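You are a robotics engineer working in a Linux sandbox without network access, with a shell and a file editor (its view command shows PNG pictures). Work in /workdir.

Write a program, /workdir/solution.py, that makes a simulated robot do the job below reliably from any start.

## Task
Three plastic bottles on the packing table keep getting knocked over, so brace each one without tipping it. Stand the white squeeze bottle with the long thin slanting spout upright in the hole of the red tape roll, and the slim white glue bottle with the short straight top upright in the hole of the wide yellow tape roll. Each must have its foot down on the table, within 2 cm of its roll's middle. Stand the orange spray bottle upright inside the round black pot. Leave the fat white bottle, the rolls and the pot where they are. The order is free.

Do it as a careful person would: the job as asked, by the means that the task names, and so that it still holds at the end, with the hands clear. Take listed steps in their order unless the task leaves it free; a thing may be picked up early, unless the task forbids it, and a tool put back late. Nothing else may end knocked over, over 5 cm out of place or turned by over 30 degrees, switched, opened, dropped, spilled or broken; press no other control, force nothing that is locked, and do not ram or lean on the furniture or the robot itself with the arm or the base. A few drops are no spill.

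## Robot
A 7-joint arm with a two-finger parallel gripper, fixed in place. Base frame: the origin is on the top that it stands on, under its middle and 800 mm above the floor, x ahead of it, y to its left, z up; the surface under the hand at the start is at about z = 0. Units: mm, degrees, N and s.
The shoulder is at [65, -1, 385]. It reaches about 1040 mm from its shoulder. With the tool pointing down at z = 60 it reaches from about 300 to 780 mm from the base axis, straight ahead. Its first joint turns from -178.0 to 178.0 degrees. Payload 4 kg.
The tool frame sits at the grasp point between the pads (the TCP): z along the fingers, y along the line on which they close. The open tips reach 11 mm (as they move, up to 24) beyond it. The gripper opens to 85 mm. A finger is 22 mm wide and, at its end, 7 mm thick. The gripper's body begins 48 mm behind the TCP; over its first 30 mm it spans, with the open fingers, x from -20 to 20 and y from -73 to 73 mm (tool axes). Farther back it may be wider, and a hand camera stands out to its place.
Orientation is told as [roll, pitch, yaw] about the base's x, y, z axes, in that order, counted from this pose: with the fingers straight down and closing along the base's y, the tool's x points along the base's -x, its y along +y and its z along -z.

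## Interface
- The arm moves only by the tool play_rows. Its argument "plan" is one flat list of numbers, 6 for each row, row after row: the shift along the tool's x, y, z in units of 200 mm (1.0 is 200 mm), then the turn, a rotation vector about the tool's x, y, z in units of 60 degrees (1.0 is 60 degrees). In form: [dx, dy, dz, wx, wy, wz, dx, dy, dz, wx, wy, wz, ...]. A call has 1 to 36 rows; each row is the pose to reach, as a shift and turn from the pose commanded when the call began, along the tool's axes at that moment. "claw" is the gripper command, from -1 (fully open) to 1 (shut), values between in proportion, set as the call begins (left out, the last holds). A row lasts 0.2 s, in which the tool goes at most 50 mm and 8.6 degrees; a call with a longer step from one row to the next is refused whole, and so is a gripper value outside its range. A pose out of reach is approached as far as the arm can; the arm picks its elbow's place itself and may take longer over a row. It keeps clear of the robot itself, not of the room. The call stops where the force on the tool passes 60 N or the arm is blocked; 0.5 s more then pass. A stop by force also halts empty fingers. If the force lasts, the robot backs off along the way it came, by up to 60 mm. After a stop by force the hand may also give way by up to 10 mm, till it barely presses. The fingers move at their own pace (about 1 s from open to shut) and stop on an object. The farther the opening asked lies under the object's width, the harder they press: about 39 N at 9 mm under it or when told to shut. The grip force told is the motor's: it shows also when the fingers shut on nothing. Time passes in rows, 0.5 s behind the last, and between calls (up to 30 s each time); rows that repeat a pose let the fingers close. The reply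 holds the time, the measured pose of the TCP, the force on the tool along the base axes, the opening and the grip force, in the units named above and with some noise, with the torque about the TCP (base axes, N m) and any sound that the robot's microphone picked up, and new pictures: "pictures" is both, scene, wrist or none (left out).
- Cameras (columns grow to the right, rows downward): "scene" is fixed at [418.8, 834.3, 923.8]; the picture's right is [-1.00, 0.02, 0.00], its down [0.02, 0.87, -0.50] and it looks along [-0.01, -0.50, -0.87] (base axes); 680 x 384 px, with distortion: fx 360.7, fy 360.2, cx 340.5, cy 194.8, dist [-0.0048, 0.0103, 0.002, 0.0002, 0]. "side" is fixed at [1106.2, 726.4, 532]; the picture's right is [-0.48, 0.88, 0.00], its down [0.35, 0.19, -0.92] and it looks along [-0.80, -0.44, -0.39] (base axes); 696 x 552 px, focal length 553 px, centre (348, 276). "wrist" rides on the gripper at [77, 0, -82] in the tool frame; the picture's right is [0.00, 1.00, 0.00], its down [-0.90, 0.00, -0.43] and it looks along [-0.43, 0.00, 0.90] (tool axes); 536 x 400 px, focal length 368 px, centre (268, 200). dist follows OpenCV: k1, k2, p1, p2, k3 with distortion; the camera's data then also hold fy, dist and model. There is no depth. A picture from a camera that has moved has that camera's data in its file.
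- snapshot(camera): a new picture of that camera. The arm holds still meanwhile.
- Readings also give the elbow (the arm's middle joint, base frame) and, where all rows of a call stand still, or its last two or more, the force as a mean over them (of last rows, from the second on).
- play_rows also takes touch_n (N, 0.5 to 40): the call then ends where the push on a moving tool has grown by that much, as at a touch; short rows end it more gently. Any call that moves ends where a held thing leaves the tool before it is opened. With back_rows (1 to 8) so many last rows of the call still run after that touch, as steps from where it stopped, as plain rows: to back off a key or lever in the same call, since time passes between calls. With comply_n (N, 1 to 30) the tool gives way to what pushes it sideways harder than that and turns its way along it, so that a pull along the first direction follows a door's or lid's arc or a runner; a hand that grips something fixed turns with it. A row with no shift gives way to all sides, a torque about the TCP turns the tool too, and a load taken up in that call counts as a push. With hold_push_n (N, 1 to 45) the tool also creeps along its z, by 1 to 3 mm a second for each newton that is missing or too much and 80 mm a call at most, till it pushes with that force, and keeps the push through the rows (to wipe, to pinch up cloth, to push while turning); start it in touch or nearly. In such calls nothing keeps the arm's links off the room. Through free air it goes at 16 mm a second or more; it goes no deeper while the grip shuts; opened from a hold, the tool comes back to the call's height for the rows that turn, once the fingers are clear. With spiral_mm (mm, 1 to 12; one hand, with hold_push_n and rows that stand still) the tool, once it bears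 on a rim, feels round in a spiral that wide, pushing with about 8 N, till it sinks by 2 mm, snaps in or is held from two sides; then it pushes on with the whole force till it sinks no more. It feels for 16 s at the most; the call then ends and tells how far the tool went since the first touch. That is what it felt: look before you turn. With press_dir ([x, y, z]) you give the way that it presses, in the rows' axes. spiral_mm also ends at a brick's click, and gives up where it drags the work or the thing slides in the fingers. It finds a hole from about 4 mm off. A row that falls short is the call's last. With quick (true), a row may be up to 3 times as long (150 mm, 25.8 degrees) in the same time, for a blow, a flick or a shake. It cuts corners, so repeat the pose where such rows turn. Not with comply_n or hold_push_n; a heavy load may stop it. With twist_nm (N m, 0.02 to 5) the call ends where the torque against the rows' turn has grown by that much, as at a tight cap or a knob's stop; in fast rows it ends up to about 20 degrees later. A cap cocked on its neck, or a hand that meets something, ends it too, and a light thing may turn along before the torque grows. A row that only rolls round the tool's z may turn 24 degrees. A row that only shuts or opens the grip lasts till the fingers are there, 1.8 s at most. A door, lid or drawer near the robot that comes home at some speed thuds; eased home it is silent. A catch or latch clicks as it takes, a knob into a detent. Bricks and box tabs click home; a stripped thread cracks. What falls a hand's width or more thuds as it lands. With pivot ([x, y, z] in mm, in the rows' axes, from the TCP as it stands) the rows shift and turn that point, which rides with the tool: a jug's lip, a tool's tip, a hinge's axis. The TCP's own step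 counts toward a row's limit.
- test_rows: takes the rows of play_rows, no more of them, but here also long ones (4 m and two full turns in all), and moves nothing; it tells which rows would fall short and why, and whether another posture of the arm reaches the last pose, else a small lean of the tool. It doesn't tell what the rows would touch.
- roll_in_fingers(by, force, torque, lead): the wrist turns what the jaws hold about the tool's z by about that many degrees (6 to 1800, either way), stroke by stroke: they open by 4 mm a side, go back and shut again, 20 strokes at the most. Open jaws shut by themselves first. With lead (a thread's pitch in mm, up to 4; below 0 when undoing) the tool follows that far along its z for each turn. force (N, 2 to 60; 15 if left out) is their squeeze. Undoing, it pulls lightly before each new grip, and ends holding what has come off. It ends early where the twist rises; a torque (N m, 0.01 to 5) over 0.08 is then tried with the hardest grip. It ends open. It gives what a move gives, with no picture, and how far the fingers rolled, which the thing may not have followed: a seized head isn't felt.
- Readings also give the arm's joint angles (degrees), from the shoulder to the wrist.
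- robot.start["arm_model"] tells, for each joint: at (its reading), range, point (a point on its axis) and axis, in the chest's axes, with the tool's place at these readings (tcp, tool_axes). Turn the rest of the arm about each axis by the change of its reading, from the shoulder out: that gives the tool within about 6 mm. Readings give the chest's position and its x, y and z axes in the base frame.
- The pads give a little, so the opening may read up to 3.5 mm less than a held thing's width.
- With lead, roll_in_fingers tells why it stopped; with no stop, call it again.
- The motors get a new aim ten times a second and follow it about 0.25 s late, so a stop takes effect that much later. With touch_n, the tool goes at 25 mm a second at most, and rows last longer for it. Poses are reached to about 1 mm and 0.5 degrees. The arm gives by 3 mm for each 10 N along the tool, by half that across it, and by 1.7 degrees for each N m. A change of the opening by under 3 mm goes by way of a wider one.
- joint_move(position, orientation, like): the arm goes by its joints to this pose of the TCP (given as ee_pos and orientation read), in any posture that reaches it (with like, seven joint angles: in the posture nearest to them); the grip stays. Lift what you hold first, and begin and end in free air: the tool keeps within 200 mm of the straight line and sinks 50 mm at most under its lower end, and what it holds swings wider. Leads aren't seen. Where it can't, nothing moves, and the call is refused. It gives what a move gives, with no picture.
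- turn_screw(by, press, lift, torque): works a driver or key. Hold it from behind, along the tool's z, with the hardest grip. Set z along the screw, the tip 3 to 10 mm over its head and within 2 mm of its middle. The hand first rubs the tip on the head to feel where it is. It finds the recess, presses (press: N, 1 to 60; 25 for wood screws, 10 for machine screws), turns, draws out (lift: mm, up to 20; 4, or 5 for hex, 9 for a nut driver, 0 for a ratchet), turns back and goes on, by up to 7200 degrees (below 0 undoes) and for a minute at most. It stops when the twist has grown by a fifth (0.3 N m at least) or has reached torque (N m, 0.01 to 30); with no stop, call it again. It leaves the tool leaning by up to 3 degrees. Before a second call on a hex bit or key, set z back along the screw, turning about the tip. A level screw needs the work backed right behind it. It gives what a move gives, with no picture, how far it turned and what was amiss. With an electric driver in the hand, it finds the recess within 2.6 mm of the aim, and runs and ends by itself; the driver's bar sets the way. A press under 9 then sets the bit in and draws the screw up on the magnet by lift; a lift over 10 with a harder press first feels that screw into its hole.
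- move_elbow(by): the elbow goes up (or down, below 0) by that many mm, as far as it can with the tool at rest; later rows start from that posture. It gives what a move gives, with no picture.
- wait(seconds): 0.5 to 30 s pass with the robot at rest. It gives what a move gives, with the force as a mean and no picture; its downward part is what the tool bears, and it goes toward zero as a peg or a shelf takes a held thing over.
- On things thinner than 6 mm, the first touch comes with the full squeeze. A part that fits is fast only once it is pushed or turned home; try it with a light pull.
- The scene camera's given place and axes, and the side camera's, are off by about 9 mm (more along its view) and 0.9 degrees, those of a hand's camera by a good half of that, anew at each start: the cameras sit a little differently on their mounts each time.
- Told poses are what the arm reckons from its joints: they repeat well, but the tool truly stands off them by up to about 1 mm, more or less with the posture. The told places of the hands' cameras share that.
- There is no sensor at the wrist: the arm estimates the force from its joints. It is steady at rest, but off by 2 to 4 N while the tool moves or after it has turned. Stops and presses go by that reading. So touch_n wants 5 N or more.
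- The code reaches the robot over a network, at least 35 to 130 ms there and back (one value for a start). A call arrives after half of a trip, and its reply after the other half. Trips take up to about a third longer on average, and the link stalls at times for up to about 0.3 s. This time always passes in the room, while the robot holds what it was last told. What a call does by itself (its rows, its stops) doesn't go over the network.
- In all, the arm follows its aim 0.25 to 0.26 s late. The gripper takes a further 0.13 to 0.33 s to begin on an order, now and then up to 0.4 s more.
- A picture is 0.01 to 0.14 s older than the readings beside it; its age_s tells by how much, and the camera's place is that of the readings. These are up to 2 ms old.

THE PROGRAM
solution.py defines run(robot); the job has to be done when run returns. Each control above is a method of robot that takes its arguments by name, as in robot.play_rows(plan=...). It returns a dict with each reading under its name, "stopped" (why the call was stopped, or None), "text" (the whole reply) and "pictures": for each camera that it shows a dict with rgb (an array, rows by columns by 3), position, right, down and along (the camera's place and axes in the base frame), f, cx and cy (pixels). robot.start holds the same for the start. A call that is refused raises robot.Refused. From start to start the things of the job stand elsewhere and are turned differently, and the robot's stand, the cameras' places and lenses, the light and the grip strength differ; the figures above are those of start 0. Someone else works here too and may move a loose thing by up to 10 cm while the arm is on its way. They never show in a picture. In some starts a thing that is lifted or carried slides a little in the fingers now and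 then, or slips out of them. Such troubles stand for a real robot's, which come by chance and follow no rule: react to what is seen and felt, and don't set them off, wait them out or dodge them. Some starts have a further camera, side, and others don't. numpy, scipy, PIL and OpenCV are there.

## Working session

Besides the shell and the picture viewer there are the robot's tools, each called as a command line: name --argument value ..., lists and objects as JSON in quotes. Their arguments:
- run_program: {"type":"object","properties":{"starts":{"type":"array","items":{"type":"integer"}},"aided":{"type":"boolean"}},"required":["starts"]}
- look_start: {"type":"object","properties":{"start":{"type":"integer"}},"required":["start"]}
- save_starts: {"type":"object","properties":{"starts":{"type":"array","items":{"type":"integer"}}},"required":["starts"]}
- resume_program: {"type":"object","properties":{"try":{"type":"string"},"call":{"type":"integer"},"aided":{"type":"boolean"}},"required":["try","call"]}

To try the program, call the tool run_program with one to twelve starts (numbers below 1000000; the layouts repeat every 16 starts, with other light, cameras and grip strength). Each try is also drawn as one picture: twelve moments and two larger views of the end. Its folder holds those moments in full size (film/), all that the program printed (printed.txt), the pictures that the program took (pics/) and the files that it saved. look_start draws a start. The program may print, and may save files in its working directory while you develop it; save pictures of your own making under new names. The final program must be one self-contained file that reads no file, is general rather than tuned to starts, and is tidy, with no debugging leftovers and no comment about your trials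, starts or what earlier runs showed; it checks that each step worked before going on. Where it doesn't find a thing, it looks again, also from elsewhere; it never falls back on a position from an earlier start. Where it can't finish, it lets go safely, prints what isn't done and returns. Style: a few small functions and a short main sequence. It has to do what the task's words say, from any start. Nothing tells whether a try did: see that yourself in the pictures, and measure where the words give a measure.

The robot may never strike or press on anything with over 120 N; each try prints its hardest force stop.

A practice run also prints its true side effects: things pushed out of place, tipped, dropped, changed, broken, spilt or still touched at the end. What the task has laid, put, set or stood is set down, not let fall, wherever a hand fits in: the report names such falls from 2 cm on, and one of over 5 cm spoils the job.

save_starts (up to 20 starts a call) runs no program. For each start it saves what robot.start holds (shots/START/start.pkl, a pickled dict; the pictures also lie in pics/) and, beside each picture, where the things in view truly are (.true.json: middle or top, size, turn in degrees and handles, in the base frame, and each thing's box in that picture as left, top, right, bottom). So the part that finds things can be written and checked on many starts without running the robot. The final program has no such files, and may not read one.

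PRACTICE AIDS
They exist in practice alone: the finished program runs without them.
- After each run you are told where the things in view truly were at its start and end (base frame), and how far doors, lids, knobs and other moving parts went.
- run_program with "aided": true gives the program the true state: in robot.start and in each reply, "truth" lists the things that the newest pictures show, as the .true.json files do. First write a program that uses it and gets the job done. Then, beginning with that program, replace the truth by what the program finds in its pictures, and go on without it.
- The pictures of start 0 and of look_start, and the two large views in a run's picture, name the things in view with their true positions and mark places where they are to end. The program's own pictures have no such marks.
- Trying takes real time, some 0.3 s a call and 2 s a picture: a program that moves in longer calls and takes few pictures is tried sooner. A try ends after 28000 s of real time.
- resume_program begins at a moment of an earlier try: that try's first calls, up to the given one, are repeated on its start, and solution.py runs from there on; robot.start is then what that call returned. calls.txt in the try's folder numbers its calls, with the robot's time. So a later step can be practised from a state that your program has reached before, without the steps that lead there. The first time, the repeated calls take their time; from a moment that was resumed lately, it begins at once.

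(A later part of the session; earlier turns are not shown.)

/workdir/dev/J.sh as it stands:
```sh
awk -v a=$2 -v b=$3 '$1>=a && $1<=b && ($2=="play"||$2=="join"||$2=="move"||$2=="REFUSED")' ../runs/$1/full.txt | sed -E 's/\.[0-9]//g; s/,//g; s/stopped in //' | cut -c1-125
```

run_program --starts '[48,50,60,64,65,66,67,69,71,74,77]' --aided true

```text
start 48: the program ran to its end; ended at 797 s after 165 calls; force stops 0; side effects: alcohol bottle tipped; wash bottle tipped; spray bottle tipped; alcohol bottle was pushed out of place; hand coder was pushed out of place; alcohol bottle was to be left alone; picture: runs/017_start48/film.png
truly, at the start (base frame, mm): wash bottle middle [454.0, 670.0, 102.0], turned 5.0 degrees; packing table middle [1053.0, 545.0, -400.0], turned -135.0 degrees; glue bottle middle [767.0, 197.0, 68.0], turned 61.0 degrees; small spray bottle middle [612.0, 169.0, 112.0], turned 133.0 degrees; slop pot top [198.0, 247.0, 4.0], turned -120.0 degrees; tape roll middle [231.0, 405.0, 24.0], turned -135.0 degrees; slop pot middle [198.0, 247.0, 50.0], turned -120.0 degrees
truly, at the end (base frame, mm): wash bottle middle [430.0, 99.0, 55.0], turned -177.0 degrees; packing table middle [1053.0, 545.0, -400.0], turned -135.0 degrees; glue bottle middle [767.0, 197.0, 68.0], turned 61.0 degrees; small spray bottle middle [500.0, 99.0, 23.0], turned 132.0 degrees; slop pot top [198.0, 247.0, 4.0], turned -120.0 degrees; hand coder middle [371.0, 133.0, 103.0], turned 174.0 degrees; slop pot middle [198.0, 247.0, 50.0], turned -120.0 degrees; tape roll middle [231.0, 405.0, 24.0], turned -135.0 degrees; roll of packing tape middle [441.0, 407.0, 25.0], turned -135.0 degrees
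truly, parts that move: small spray bottle trigger turns from 0 (shut) to 20 (open) degrees: -0 at the start, -0 to -0 on the way, -0 at the end
squeeze bottle: the hand has no room
braced False

start 50: the program ran to its end; ended at 1002 s after 238 calls; force stops 0; side effects: alcohol bottle was pushed out of place; alcohol bottle was to be left alone; picture: runs/017_start50/film.png
truly, at the start (base frame, mm): wash bottle middle [524.0, 670.0, 102.0], turned 5.0 degrees; packing table middle [1124.0, 544.0, -400.0], turned -135.0 degrees; glue bottle middle [630.0, 54.0, 68.0], turned 156.0 degrees; small spray bottle middle [920.0, 243.0, 112.0], turned 101.0 degrees; hand coder middle [474.0, 148.0, 103.0], turned -135.0 degrees; tape roll middle [556.0, 254.0, 24.0], turned -135.0 degrees; slop pot middle [252.0, 444.0, 50.0], turned -79.0 degrees; alcohol bottle middle [580.0, 580.0, 103.0], turned -135.0 degrees; roll of packing tape middle [750.0, 264.0, 25.0], turned -135.0 degrees
truly, at the end (base frame, mm): wash bottle middle [574.0, 253.0, 94.0], turned 173.0 degrees; packing table middle [1124.0, 544.0, -400.0], turned -135.0 degrees; glue bottle middle [630.0, 54.0, 68.0], turned 156.0 degrees; small spray bottle middle [920.0, 243.0, 112.0], turned 101.0 degrees; hand coder middle [474.0, 148.0, 103.0], turned -135.0 degrees; slop pot middle [252.0, 444.0, 50.0], turned -79.0 degrees; tape roll middle [556.0, 254.0, 24.0], turned -135.0 degrees
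truly, parts that move: small spray bottle trigger turns from 0 (shut) to 20 (open) degrees: -0 at the start, -0 to -0 on the way, -0 at the end
braced True

start 60: the program ran to its end; ended at 1206 s after 252 calls; force stops 0; side effects: alcohol bottle was pushed out of place; alcohol bottle was to be left alone; picture: runs/017_start60/film.png
truly, at the start (base frame, mm): wash bottle middle [489.0, 635.0, 102.0], turned 5.0 degrees; packing table middle [1089.0, 509.0, -400.0], turned -135.0 degrees; glue bottle middle [752.0, 157.0, 68.0], turned 166.0 degrees; small spray bottle middle [857.0, 348.0, 112.0], turned 62.0 degrees; slop pot top [385.0, 405.0, 4.0], turned -113.0 degrees; slop pot middle [385.0, 405.0, 50.0], turned -113.0 degrees; tape roll middle [267.0, 200.0, 24.0], turned -135.0 degrees; hand coder middle [439.0, 113.0, 103.0], turned -135.0 degrees; alcohol bottle middle [544.0, 545.0, 103.0], turned -135.0 degrees; roll of packing tape middle [545.0, 199.0, 25.0], turned -135.0 degrees; sorting tray middle [619.0, 541.0, 58.0], turned -135.0 degrees
truly, at the end (base frame, mm): wash bottle middle [666.0, -60.0, 94.0], turned 119.0 degrees; packing table middle [1089.0, 509.0, -400.0], turned -135.0 degrees; glue bottle middle [761.0, 147.0, 68.0], turned 166.0 degrees; small spray bottle middle [857.0, 348.0, 112.0], turned 62.0 degrees; coiled green belt middle [629.0, -304.0, 10.0], turned -135.0 degrees; hand coder middle [439.0, 113.0, 103.0], turned -135.0 degrees
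truly, parts that move: small spray bottle trigger turns from 0 (shut) to 20 (open) degrees: -0 at the start, -0 to -0 on the way, -0 at the end
squeeze bottle: stopped in row 17: the held thing left the tool
squeeze bottle: stopped in row 8: the held thing left the tool
CAP

start 64: the program ran to its end; ended at 1161 s after 276 calls; force stops 0; side effects: spray bottle tipped; hand coder was pushed out of place; hank was pushed out of place; picture: runs/017_start64/film.png
truly, at the start (base frame, mm): wash bottle middle [454.0, 670.0, 102.0], turned 5.0 degrees; packing table middle [1054.0, 544.0, -400.0], turned -135.0 degrees; glue bottle middle [767.0, 197.0, 68.0], turned 61.0 degrees; small spray bottle middle [612.0, 169.0, 112.0], turned 132.0 degrees; small spray bottle trigger middle [633.0, 146.0, 180.0], turned to -0.0 degrees (shut 0.0, open 20.0); hand coder middle [404.0, 148.0, 103.0], turned -135.0 degrees; coiled green belt middle [594.0, -269.0, 10.0], turned -135.0 degrees
truly, at the end (base frame, mm): wash bottle middle [454.0, 670.0, 102.0], turned 5.0 degrees; packing table middle [1054.0, 544.0, -400.0], turned -135.0 degrees; glue bottle middle [767.0, 197.0, 68.0], turned 61.0 degrees; small spray bottle middle [573.0, -45.0, 22.0], turned -172.0 degrees; hand coder middle [380.0, 138.0, 103.0], turned -180.0 degrees; small spray bottle trigger middle [612.0, -108.0, 16.0], turned to -0.0 degrees (shut 0.0, open 20.0); roll of packing tape middle [441.0, 407.0, 25.0], turned -135.0 degrees; slop pot middle [198.0, 247.0, 50.0], turned -120.0 degrees; tape roll middle [231.0, 405.0, 24.0], turned -135.0 degrees
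truly, parts that move: small spray bottle trigger turns from 0 (shut) to 20 (open) degrees: -0 at the start, -0 to -0 on the way, -0 at the end
braced False

start 65: the program ran to its end; ended at 1204 s after 267 calls; force stops 0; side effects: spray bottle tipped; picture: runs/017_start65/film.png
truly, at the start (base frame, mm): wash bottle middle [454.0, 811.0, 102.0], turned 5.0 degrees; packing table middle [1054.0, 686.0, -400.0], turned -135.0 degrees; glue bottle middle [774.0, 78.0, 68.0], turned 125.0 degrees; small spray bottle middle [748.0, 372.0, 112.0], turned 159.0 degrees; hand coder middle [404.0, 289.0, 103.0], turned -135.0 degrees; roll of packing tape middle [462.0, 384.0, 25.0], turned -135.0 degrees; slop pot middle [199.0, 286.0, 50.0], turned -98.0 degrees; alcohol bottle middle [509.0, 721.0, 103.0], turned -135.0 degrees
truly, at the end (base frame, mm): wash bottle middle [454.0, 811.0, 102.0], turned 5.0 degrees; packing table middle [1054.0, 686.0, -400.0], turned -135.0 degrees; glue bottle middle [774.0, 78.0, 68.0], turned 125.0 degrees; small spray bottle middle [678.0, 220.0, 22.0], turned 110.0 degrees; slop pot top [199.0, 286.0, 4.0], turned -98.0 degrees; hand coder middle [404.0, 289.0, 103.0], turned -135.0 degrees; slop pot middle [199.0, 286.0, 50.0], turned -98.0 degrees; roll of packing tape middle [462.0, 384.0, 25.0], turned -135.0 degrees
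truly, parts that move: small spray bottle trigger turns from 0 (shut) to 20 (open) degrees: -0 at the start, -0 to -0 on the way, -0 at the end
CAP

start 66: the program ran to its end; ended at 541 s after 129 calls; force stops 0; side effects: none; picture: runs/017_start66/film.png
truly, at the start (base frame, mm): wash bottle middle [524.0, 670.0, 102.0], turned 5.0 degrees; packing table middle [1124.0, 545.0, -400.0], turned -135.0 degrees; glue bottle middle [630.0, 55.0, 68.0], turned 156.0 degrees; small spray bottle middle [920.0, 243.0, 112.0], turned 101.0 degrees; slop pot top [252.0, 444.0, 4.0], turned -79.0 degrees; slop pot middle [252.0, 444.0, 50.0], turned -79.0 degrees; hand coder middle [474.0, 148.0, 103.0], turned -135.0 degrees
truly, at the end (base frame, mm): wash bottle middle [524.0, 670.0, 102.0], turned 5.0 degrees; packing table middle [1124.0, 545.0, -400.0], turned -135.0 degrees; glue bottle middle [630.0, 55.0, 68.0], turned 156.0 degrees; small spray bottle middle [253.0, 452.0, 116.0], turned -113.0 degrees; small spray bottle trigger middle [265.0, 480.0, 184.0], turned to -0.0 degrees (shut 0.0, open 20.0); slop pot middle [252.0, 444.0, 50.0], turned -79.0 degrees; hand coder middle [474.0, 148.0, 103.0], turned -135.0 degrees
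truly, parts that move: small spray bottle trigger turns from 0 (shut) to 20 (open) degrees: -0 at the start, -0 to -0 on the way, -0 at the end
braced True

start 67: the program ran to its end; ended at 424 s after 95 calls; force stops 0; side effects: spray bottle tipped; picture: runs/017_start67/film.png
truly, at the start (base frame, mm): wash bottle middle [489.0, 705.0, 102.0], turned 5.0 degrees; packing table middle [1089.0, 580.0, -400.0], turned -135.0 degrees; glue bottle middle [958.0, 80.0, 68.0], turned -149.0 degrees; small spray bottle middle [891.0, 454.0, 112.0], turned 143.0 degrees; slop pot top [242.0, 211.0, 4.0], turned -116.0 degrees; coiled green belt middle [629.0, -233.0, 10.0], turned -135.0 degrees; hand coder middle [439.0, 183.0, 103.0], turned -135.0 degrees
truly, at the end (base frame, mm): wash bottle middle [489.0, 705.0, 102.0], turned 5.0 degrees; packing table middle [1089.0, 580.0, -400.0], turned -135.0 degrees; glue bottle middle [958.0, 80.0, 68.0], turned -149.0 degrees; small spray bottle middle [579.0, 404.0, 22.0], turned -129.0 degrees; slop pot top [242.0, 211.0, 4.0], turned -116.0 degrees; alcohol bottle middle [544.0, 615.0, 103.0], turned -135.0 degrees; sorting tray middle [619.0, 612.0, 58.0], turned -135.0 degrees; small spray bottle trigger middle [546.0, 470.0, 16.0], turned to -0.0 degrees (shut 0.0, open 20.0); tape roll middle [285.0, 540.0, 24.0], turned -135.0 degrees; roll of packing tape middle [445.0, 318.0, 25.0], turned -135.0 degrees; hand coder middle [439.0, 183.0, 103.0], turned -135.0 degrees
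truly, parts that move: small spray bottle trigger turns from 0 (shut) to 20 (open) degrees: -0 at the start, -0 to -0 on the way, -0 at the end
spray bottle: the hand has no room
braced False

start 69: the program ran to its end; ended at 498 s after 124 calls; force stops 0; side effects: none; picture: runs/017_start69/film.png
truly, at the start (base frame, mm): wash bottle middle [418.0, 705.0, 102.0], turned 5.0 degrees; packing table middle [1018.0, 580.0, -400.0], turned -135.0 degrees; glue bottle middle [793.0, 81.0, 68.0], turned -171.0 degrees; small spray bottle middle [654.0, 294.0, 112.0], turned 28.0 degrees; hand coder middle [368.0, 183.0, 103.0], turned -135.0 degrees; slop pot middle [149.0, 312.0, 50.0], turned -67.0 degrees; tape roll middle [366.0, 477.0, 24.0], turned -135.0 degrees; small spray bottle trigger middle [627.0, 280.0, 180.0], turned to -0.0 degrees (shut 0.0, open 20.0); alcohol bottle middle [474.0, 615.0, 103.0], turned -135.0 degrees; roll of packing tape middle [532.0, 228.0, 25.0], turned -135.0 degrees; sorting tray middle [548.0, 612.0, 58.0], turned -135.0 degrees
truly, at the end (base frame, mm): wash bottle middle [418.0, 705.0, 102.0], turned 5.0 degrees; packing table middle [1018.0, 580.0, -400.0], turned -135.0 degrees; glue bottle middle [793.0, 81.0, 68.0], turned -171.0 degrees; small spray bottle middle [153.0, 309.0, 116.0], turned 137.0 degrees; small spray bottle trigger middle [175.0, 288.0, 184.0], turned to -0.0 degrees (shut 0.0, open 20.0); slop pot middle [149.0, 312.0, 50.0], turned -67.0 degrees; hand coder middle [368.0, 183.0, 103.0], turned -135.0 degrees; tape roll middle [366.0, 477.0, 24.0], turned -135.0 degrees
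truly, parts that move: small spray bottle trigger turns from 0 (shut) to 20 (open) degrees: -0 at the start, -0 to -0 on the way, -0 at the end
braced True

start 71: the program ran to its end; ended at 461 s after 118 calls; force stops 0; side effects: none; picture: runs/017_start71/film.png
truly, at the start (base frame, mm): wash bottle middle [418.0, 705.0, 102.0], turned 5.0 degrees; packing table middle [1018.0, 580.0, -400.0], turned -135.0 degrees; glue bottle middle [613.0, 96.0, 68.0], turned -67.0 degrees; small spray bottle middle [743.0, 122.0, 112.0], turned 51.0 degrees; slop pot top [20.0, 320.0, 4.0], turned 15.0 degrees; hand coder middle [368.0, 183.0, 103.0], turned -135.0 degrees; small spray bottle trigger middle [724.0, 98.0, 180.0], turned to -0.0 degrees (shut 0.0, open 20.0); roll of packing tape middle [552.0, 237.0, 25.0], turned -135.0 degrees
truly, at the end (base frame, mm): wash bottle middle [418.0, 705.0, 102.0], turned 5.0 degrees; packing table middle [1018.0, 580.0, -400.0], turned -135.0 degrees; glue bottle middle [613.0, 96.0, 68.0], turned -67.0 degrees; small spray bottle middle [27.0, 317.0, 116.0], turned 160.0 degrees; small spray bottle trigger middle [56.0, 306.0, 184.0], turned to -0.0 degrees (shut 0.0, open 20.0); slop pot middle [20.0, 320.0, 50.0], turned 15.0 degrees; hand coder middle [368.0, 183.0, 103.0], turned -135.0 degrees
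truly, parts that move: small spray bottle trigger turns from 0 (shut) to 20 (open) degrees: -0 at the start, -0 to -0 on the way, -0 at the end
braced True

start 74: the program ran to its end; ended at 1205 s after 248 calls; force stops 0; side effects: spray bottle tipped; wide tape was pushed out of place; picture: runs/017_start74/film.png
truly, at the start (base frame, mm): wash bottle middle [454.0, 670.0, 102.0], turned 5.0 degrees; packing table middle [1054.0, 544.0, -400.0], turned -135.0 degrees; glue bottle middle [945.0, 17.0, 68.0], turned -57.0 degrees; small spray bottle middle [743.0, 349.0, 112.0], turned -67.0 degrees; hand coder middle [404.0, 148.0, 103.0], turned -135.0 degrees; small spray bottle trigger middle [731.0, 378.0, 180.0], turned to -0.0 degrees (shut 0.0, open 20.0); alcohol bottle middle [509.0, 580.0, 103.0], turned -135.0 degrees; roll of packing tape middle [538.0, 210.0, 25.0], turned -135.0 degrees; tape roll middle [313.0, 503.0, 24.0], turned -135.0 degrees; slop pot middle [184.0, 410.0, 50.0], turned -140.0 degrees; sorting tray middle [583.0, 576.0, 58.0], turned -135.0 degrees
truly, at the end (base frame, mm): wash bottle middle [455.0, 670.0, 102.0], turned 6.0 degrees; packing table middle [1054.0, 544.0, -400.0], turned -135.0 degrees; glue bottle middle [945.0, 17.0, 68.0], turned -57.0 degrees; small spray bottle middle [541.0, 97.0, 22.0], turned 0.0 degrees; hand coder middle [404.0, 148.0, 103.0], turned -135.0 degrees; small spray bottle trigger middle [511.0, 165.0, 16.0], turned to -0.0 degrees (shut 0.0, open 20.0); roll of packing tape middle [503.0, 265.0, 25.0], turned -152.0 degrees
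truly, parts that move: small spray bottle trigger turns from 0 (shut) to 20 (open) degrees: -0 at the start, -0 to -0 on the way, -0 at the end
spray bottle: stopped in row 8: the held thing left the tool
CAP

start 77: the program ran to its end; ended at 826 s after 201 calls; force stops 0; side effects: none; picture: runs/017_start77/film.png
truly, at the start (base frame, mm): wash bottle middle [454.0, 741.0, 102.0], turned 5.0 degrees; packing table middle [1053.0, 615.0, -400.0], turned -135.0 degrees; glue bottle middle [798.0, 155.0, 68.0], turned 111.0 degrees; small spray bottle middle [780.0, 298.0, 112.0], turned -19.0 degrees; hand coder middle [404.0, 219.0, 103.0], turned -135.0 degrees; tape roll middle [390.0, 552.0, 24.0], turned -135.0 degrees; roll of packing tape middle [502.0, 362.0, 25.0], turned -135.0 degrees; alcohol bottle middle [509.0, 651.0, 103.0], turned -135.0 degrees; slop pot middle [24.0, 376.0, 50.0], turned -140.0 degrees; sorting tray middle [583.0, 647.0, 58.0], turned -135.0 degrees; small spray bottle trigger middle [751.0, 308.0, 180.0], turned to -0.0 degrees (shut 0.0, open 20.0)
truly, at the end (base frame, mm): wash bottle middle [453.0, 742.0, 102.0], turned 6.0 degrees; packing table middle [1053.0, 615.0, -400.0], turned -135.0 degrees; glue bottle middle [798.0, 155.0, 68.0], turned 111.0 degrees; small spray bottle middle [30.0, 370.0, 116.0], turned 150.0 degrees; small spray bottle trigger middle [57.0, 354.0, 184.0], turned to -0.0 degrees (shut 0.0, open 20.0); slop pot middle [24.0, 376.0, 50.0], turned -140.0 degrees
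truly, parts that move: small spray bottle trigger turns from 0 (shut) to 20 (open) degrees: -0 at the start, -0 to -0 on the way, -0 at the end
braced True
```

```bash
cd /workdir/dev; cat p[1-9]_*.py spy.py > ../solution.py; python ev.py ../runs/017_start{48,50,60,64,65,67,74,77} | grep -v -E "surveyed|DROP|braced|REFUSED"
```

```text
== ../runs/017_start48
  407.9 100 sq [484, 660, 37, 345, 91, 239] v 46 46 43 pic 33 [('wash', [570, 618, 46], 75, 90)]
  483.7 110 plan squeeze bottle ((36, 14, 24, 5, 30), [648, 559, 76, -85, -29, 10], [500, 0, 71, -30, -29, 11])
  796.6 164 PRINT squeeze bottle: the hand has no room
== ../runs/017_start50
  392.2 97 sq [559, 668, 36, 345, 90, 200] v 53 51 50 pic 33 [('wash', [649, 637, 55], 75, 90)]
  462.9 107 plan squeeze bottle ((36, 14, 24, 5, 30), [728, 595, 98, 49, 42, 20], [500, 400, 92, 102, 42, 20])
  663.5 154 sq [374, 546, 29, 313, 91, 136] v 53 53 50 pic 48 [('wash', [448, 485, 42], -137, 90)]
  663.5 154 sq [374, 546, 29, 313, 91, 136] v 53 53 50 pic 48 
  743.8 165 plan squeeze bottle ((70, 8, 74, 55, 45), [425, 490, 34, -47, -46, 6], [450, 450, 76, -41, 45, 0])
== ../runs/017_start60
  378.9 95 sq [517, 626, 36, 343, 90, 236] v 44 44 43 pic 33 [('wash', [602, 583, 47], 73, 90)]
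  455.4 105 plan squeeze bottle ((14, 14, 24, 5, 15), [680, 537, 66, -97, -41, -7], [650, -50, 59, -125, -41, -7])
  484.3 113 SLIP [709.0, 457.6, 280.7]
  487.9 115 PRINT squeeze bottle: stopped in row 17: the held thing left the too
  612.6 139 sq [636, 599, 36, 333, 90, 214] v 41 39 39 pic 48 [('wash', [714, 547, 52], 63, 90)]
  612.6 139 sq [636, 599, 36, 333, 90, 214] v 41 39 39 pic 48 
  689.2 150 plan squeeze bottle ((36, 14, 24, 5, 30), [779, 484, 93, -39, 11, 32], [600, 0, 87, 30, 12, 32])
  895.2 191 sq [439, -87, 28, 25, 89, 288] v 51 51 50 pic 63 [('wash', [531, -64, 21], 115, 90)]
  957.4 196 plan squeeze bottle ((45, 8, 74, 55, 74), [482, -68, 36, 25, -15, 8], [650, -50, 47, 55, 74, 0])
  992.4 204 SLIP [537.7, -80.6, 79.1]
  995.8 206 PRINT squeeze bottle: stopped in row 8: the held thing left the tool
  1053.3 219 sq [432, -73, 29, 25, 90, 249] v 52 52 52 pic 72 [('wash', [525, -50, 35], 114, 90)]
  1114.5 224 plan squeeze bottle ((70, 8, 74, 55, 90), [496, -45, 36, 25, -1, 9], [650, -50, 70, 55, 90, 0])
  1206.4 252 PRINT CAP
== ../runs/017_start64
  389.3 92 sp [608, 178, 37, 230, 97, 95] v 52 52 52 pic 33 [('smal', [543, 88, 22], 140, 95)]
  471.3 101 plan spray bottle ((30, 0, 85, 81, 58), [588, 155, 34, -130, -39, -5], [550, -50, 30, -96, 58, 0])
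  574.6 132 sp [554, -38, 30, 259, 92, 98] v 50 50 44 pic 44 [('smal', [541, -148, 24], 169, 92)]
  574.6 132 plan spray bottle ((30, 0, 85, 81, 58), [548, -67, 28, -101, -34, -2], [550, -50, 30, -96, 58, 0])
  699.0 162 sp [552, -33, 34, 263, 96, 92] v 52 49 48 pic 51 [('smal', [548, -144, 22], 173, 95)]
  699.0 162 plan spray bottle ((30, 0, 85, 81, 58), [549, -63, 31, -96, -38, -8], [550, -50, 30, -96, 58, 0])
  820.4 192 sp [545, 64, 33, 265, 95, 94] v 50 50 50 pic 58 [('smal', [543, -48, 22], 175, 95)]
  881.9 197 plan spray bottle ((30, 0, 85, 81, 58), [542, 34, 30, -95, -37, -6], [550, 50, 30, -84, 58, 0])
  982.5 228 sp [549, 63, 34, 278, 96, 92] v 50 48 47 pic 67 [('smal', [572, -45, 22], -173, 95)]
  982.5 228 plan spray bottle ((30, 0, 85, 81, 58), [553, 33, 31, -81, -38, -8], [550, 50, 30, -84, 58, 0])
  1104.0 258 sp [549, 63, 35, 278, 96, 92] v 50 50 49 pic 74 [('smal', [572, -44, 22], -172, 95)]
  1104.0 258 plan spray bottle ((30, 0, 85, 81, 58), [553, 34, 32, -81, -38, -8], [550, 50, 30, -84, 58, 0])
== ../runs/017_start65
  375.5 92 sp [582, 234, 35, 57, 96, 270] v 48 47 47 pic 33 [('smal', [647, 323, 22], 147, 95)]
  461.8 103 plan spray bottle ((30, 0, 85, 81, 82), [598, 260, 32, 58, -14, -10], [600, 200, 30, 20, -8, -10])
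  561.1 131 sp [576, 189, 34, 20, 96, 271] v 45 44 42 pic 44 [('smal', [680, 220, 22], 110, 95)]
  620.2 136 plan spray bottle ((30, 0, 85, 81, 90), [604, 200, 31, 21, -6, -9], [600, 200, 30, 20, 0, -9])
  720.0 166 sp [574, 188, 34, 20, 96, 272] v 44 44 40 pic 53 [('smal', [678, 219, 22], 110, 95)]
  779.0 171 plan spray bottle ((30, 0, 85, 81, 90), [602, 198, 31, 21, -6, -8], [600, 200, 30, 20, 0, -8])
  865.6 199 sp [575, 190, 35, 20, 96, 267] v 44 43 42 pic 62 [('smal', [679, 221, 23], 111, 95)]
  923.9 204 plan spray bottle ((30, 0, 85, 81, 90), [603, 201, 32, 19, -6, 7], [600, 200, 30, 20, 0, 7])
  1019.7 232 sp [574, 189, 35, 21, 96, 271] v 43 42 41 pic 71 [('smal', [678, 221, 22], 111, 95)]
  1078.2 237 plan spray bottle ((30, 0, 85, 81, 90), [602, 199, 32, 22, -6, -9], [600, 200, 30, 20, 0, -9])
  1161.2 265 sp [574, 188, 34, 20, 96, 271] v 46 45 41 pic 80 [('smal', [678, 220, 22], 110, 95)]
  1204.1 267 PRINT CAP
== ../runs/017_start67
  373.9 90 sp [660, 327, 34, 140, 96, 264] v 48 48 47 pic 33 [('smal', [579, 404, 22], -129, 95)]
  424.0 94 PRINT spray bottle: the hand has no room
== ../runs/017_start74
  439.5 99 sp [387, 290, 34, 4, 96, 90] v 48 46 30 pic 33 [('smal', [494, 305, 22], -86, 95)]
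  529.5 111 plan spray bottle ((30, 0, 85, 81, 66), [416, 292, 31, 3, -30, 10], [650, 100, 30, 70, 66, 0])
  728.4 151 sp [612, 187, 33, 40, 95, 88] v 45 44 44 pic 48 [('smal', [689, 263, 22], -50, 95)]
  728.4 151 sp [612, 187, 33, 40, 95, 88] v 45 44 44 pic 48 
  784.7 156 plan spray bottle ((148, 16, 36, 27, 105), [722, 281, 35, 40, 10, -2], [650, 100, 45, 130, 15, -2])
  889.9 189 sp [746, -10, 33, 130, 95, 87] v 50 50 48 pic 57 [('smal', [665, 69, 22], 40, 95)]
  889.9 189 plan spray bottle ((148, 16, 36, 27, 90), [650, 104, 36, 130, -5, -3], [650, 50, 148, 65, 90, 0])
  940.0 196 SLIP [598.6, 109.4, 115.5]
  943.5 198 PRINT spray bottle: stopped in row 8: the held thing left the tool
  1097.3 221 sp [714, -9, 32, 117, 94, 84] v 47 47 45 pic 68 [('smal', [653, 85, 22], 27, 95)]
  1097.3 221 plan spray bottle ((30, 0, 85, 81, 58), [700, 18, 30, 117, -37, 4], [550, 0, 30, 90, 58, 0])
  1204.6 248 PRINT CAP
== ../runs/017_start77
  389.1 94 sp [636, 201, 33, 152, 95, 93] v 48 48 47 pic 33 [('smal', [533, 246, 23], 62, 95)]
  469.2 103 plan spray bottle ((30, 0, 85, 81, 66), [610, 215, 30, 153, -29, -7], [650, 200, 30, 79, 66, 0])
  588.1 137 sp [645, 184, 35, 80, 96, 88] v 46 46 45 pic 44 [('smal', [656, 296, 22], -10, 95)]
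  639.8 141 plan spray bottle ((65, 0, 85, 81, 82), [656, 248, 28, 81, -14, -12], [650, 250, 65, 83, 82, 0])
```

```bash
cd /workdir/dev; bash J.sh 017_start64 106 122; echo; bash J.sh 017_start77 146 160; echo;  bash J.sh 017_start50 112 124; cd ../runs; ls 017_start48/film 017_start50/film 017_start60/film 017_start64/film | tr '\n' ' '
```

```text
107 play 490 [588 155 33] [-8 62 -10 108 -113 27 -15] [-0 -1 -3] 85 0 
108 play 492 [588 155 33] [-8 62 -10 108 -113 27 -15] [-1 -1 -3] 81 21 
109 play 495 [534 111 60] [14 51 14 105 -54 29 -78] [-1 -1 -2] 81 21 
110 play 496 [506 26 63] [35 59 38 96 -27 45 -98] [-3 0 -0] 81 21 
111 move 498 [507 25 63] [20 54 13 95 3 41 -123] [-3 -2 0] 81 22 
112 play 500 [531 -41 61] [34 70 27 82 17 56 -131] [-5 0 3] 80 21 
113 move 501 [531 -42 61] [28 68 16 82 29 59 -140] [-4 -1 3] 80 21 
114 play 502 [549 -48 57] [33 75 20 77 32 64 -141] [-6 -1 4] 81 21 
115 move 504 [549 -48 58] [32 75 19 77 33 64 -142] [-5 -2 4] 81 21 
116 play 504 [551 -49 55] [29 75 13 76 39 67 -146] [-4 -0 5] 81 21 
117 play 506 [551 -50 50] [29 76 13 76 38 67 -146] [1 1 -1] 80 21 row 3: the force on the tool changed by as much as was aske
118 play 507 [550 -49 47] [30 76 14 76 38 66 -146] [0 2 0] 80 21 row 2: the force on the tool changed by as much as was aske
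119 play 508 [550 -50 46] [29 76 14 76 38 66 -146] [0 0 1] 85 0 
120 play 510 [558 25 94] [34 73 12 69 34 77 -143] [-0 -0 -0] 85 0 
121 play 512 [557 25 370] [35 48 14 67 38 97 -125] [-0 1 0] 85 0 
122 join 527 [316 228 369] [21 27 -4 88 -17 93 148] [3 1 -10] 85 0 

146 play 656 [656 247 27] [32 71 2 58 21 53 34] [-2 0 -2] 85 0 
147 play 658 [656 247 28] [32 71 2 58 21 52 34] [-1 0 0] 79 32 
148 play 661 [690 279 133] [14 59 -14 64 10 44 55] [-0 0 -4] 79 31 
149 play 662 [690 301 90] [-10 74 -43 71 2 27 81] [-0 1 -5] 79 31 
150 move 665 [690 302 91] [7 65 -4 72 -59 40 121] [-0 0 -5] 79 31 
151 play 667 [663 274 97] [-13 81 -21 72 -68 57 147] [1 0 -5] 79 31 
152 move 668 [663 274 97] [-4 78 -4 72 -82 68 150] [-0 -0 -4] 79 31 
153 play 670 [650 249 97] [-9 85 -7 69 -81 76 154] [0 1 -4] 79 31 
154 play 670 [650 250 89] [-9 86 -7 68 -81 76 154] [-0 0 -4] 79 31 
155 play 672 [649 250 64] [-9 89 -8 65 -80 76 154] [0 0 -2] 79 31 row 4: the force on the tool changed by as much as was aske
156 play 674 [649 249 64] [-9 89 -7 65 -80 76 153] [0 -0 -3] 79 31 row 2: the force on the tool changed by as much as was ask
157 play 675 [649 249 65] [-9 89 -7 65 -80 76 153] [1 -0 -0] 85 0 
158 play 677 [639 161 78] [-17 87 -4 65 -74 82 152] [-0 0 -0] 85 0 
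159 play 679 [639 160 369] [-18 53 -6 80 -74 86 133] [-0 0 -0] 85 0 
160 join 682 [190 299 370] [29 19 -2 108 -36 82 137] [-0 0 -1] 85 0 

113 play 481 [727 596 98] [32 83 -4 28 -39 36 36] [-1 -4 0] 23 0 
114 play 482 [727 595 98] [32 83 -4 29 -39 36 36] [-0 -4 1] 5 33 
115 play 486 [673 557 314] [28 62 -5 37 -38 57 40] [-1 -5 -0] 5 33 
116 play 487 [598 500 299] [21 56 -12 52 -37 62 60] [-2 -3 -0] 5 33 
117 play 490 [525 428 186] [13 61 -17 68 -35 60 86] [0 -0 2] 5 33 
118 move 491 [524 428 186] [18 60 -8 68 -43 63 90] [0 -0 1] 5 33 
119 play 492 [500 398 119] [16 65 -8 70 -41 62 100] [-2 -5 2] 5 34 
120 play 493 [500 399 117] [16 65 -8 70 -42 62 100] [-1 -6 3] 5 33 
121 play 495 [498 399 76] [16 70 -9 69 -41 60 102] [0 1 2] 5 33 
122 play 496 [501 400 76] [16 70 -9 69 -41 60 101] [0 -1 -0] 5 33 
123 play 497 [501 400 76] [16 70 -9 69 -41 60 101] [0 0 -0] 24 0 
124 play 499 [535 346 139] [12 65 -6 66 -39 70 100] [1 -1 -0] 24 0 
017_start48/film: 00_0s.png 01_19s.png 02_53s.png 03_102s.png 04_140s.png 05_187s.png 06_267s.png 07_361s.png 08_440s.png 09_526s.png 10_704s.png 11_797s.png  017_start50/film: 00_0s.png 01_24s.png 02_61s.png 03_103s.png 04_147s.png 05_199s.png 06_302s.png 07_391s.png 08_505s.png 09_650s.png 10_819s.png 11_1002s.png  017_start60/film: 00_0s.png 01_24s.png 02_58s.png 03_105s.png 04_153s.png 05_213s.png 06_337s.png 07_443s.png 08_572s.png 09_726s.png 10_990s.png 11_1206s.png  017_start64/film: 00_0s.png 01_26s.png 02_69s.png 03_124s.png 04_175s.png 05_265s.png 06_346s.png 07_481s.png 08_610s.png 09_773s.png 10_969s.png 11_1161s.png 
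```

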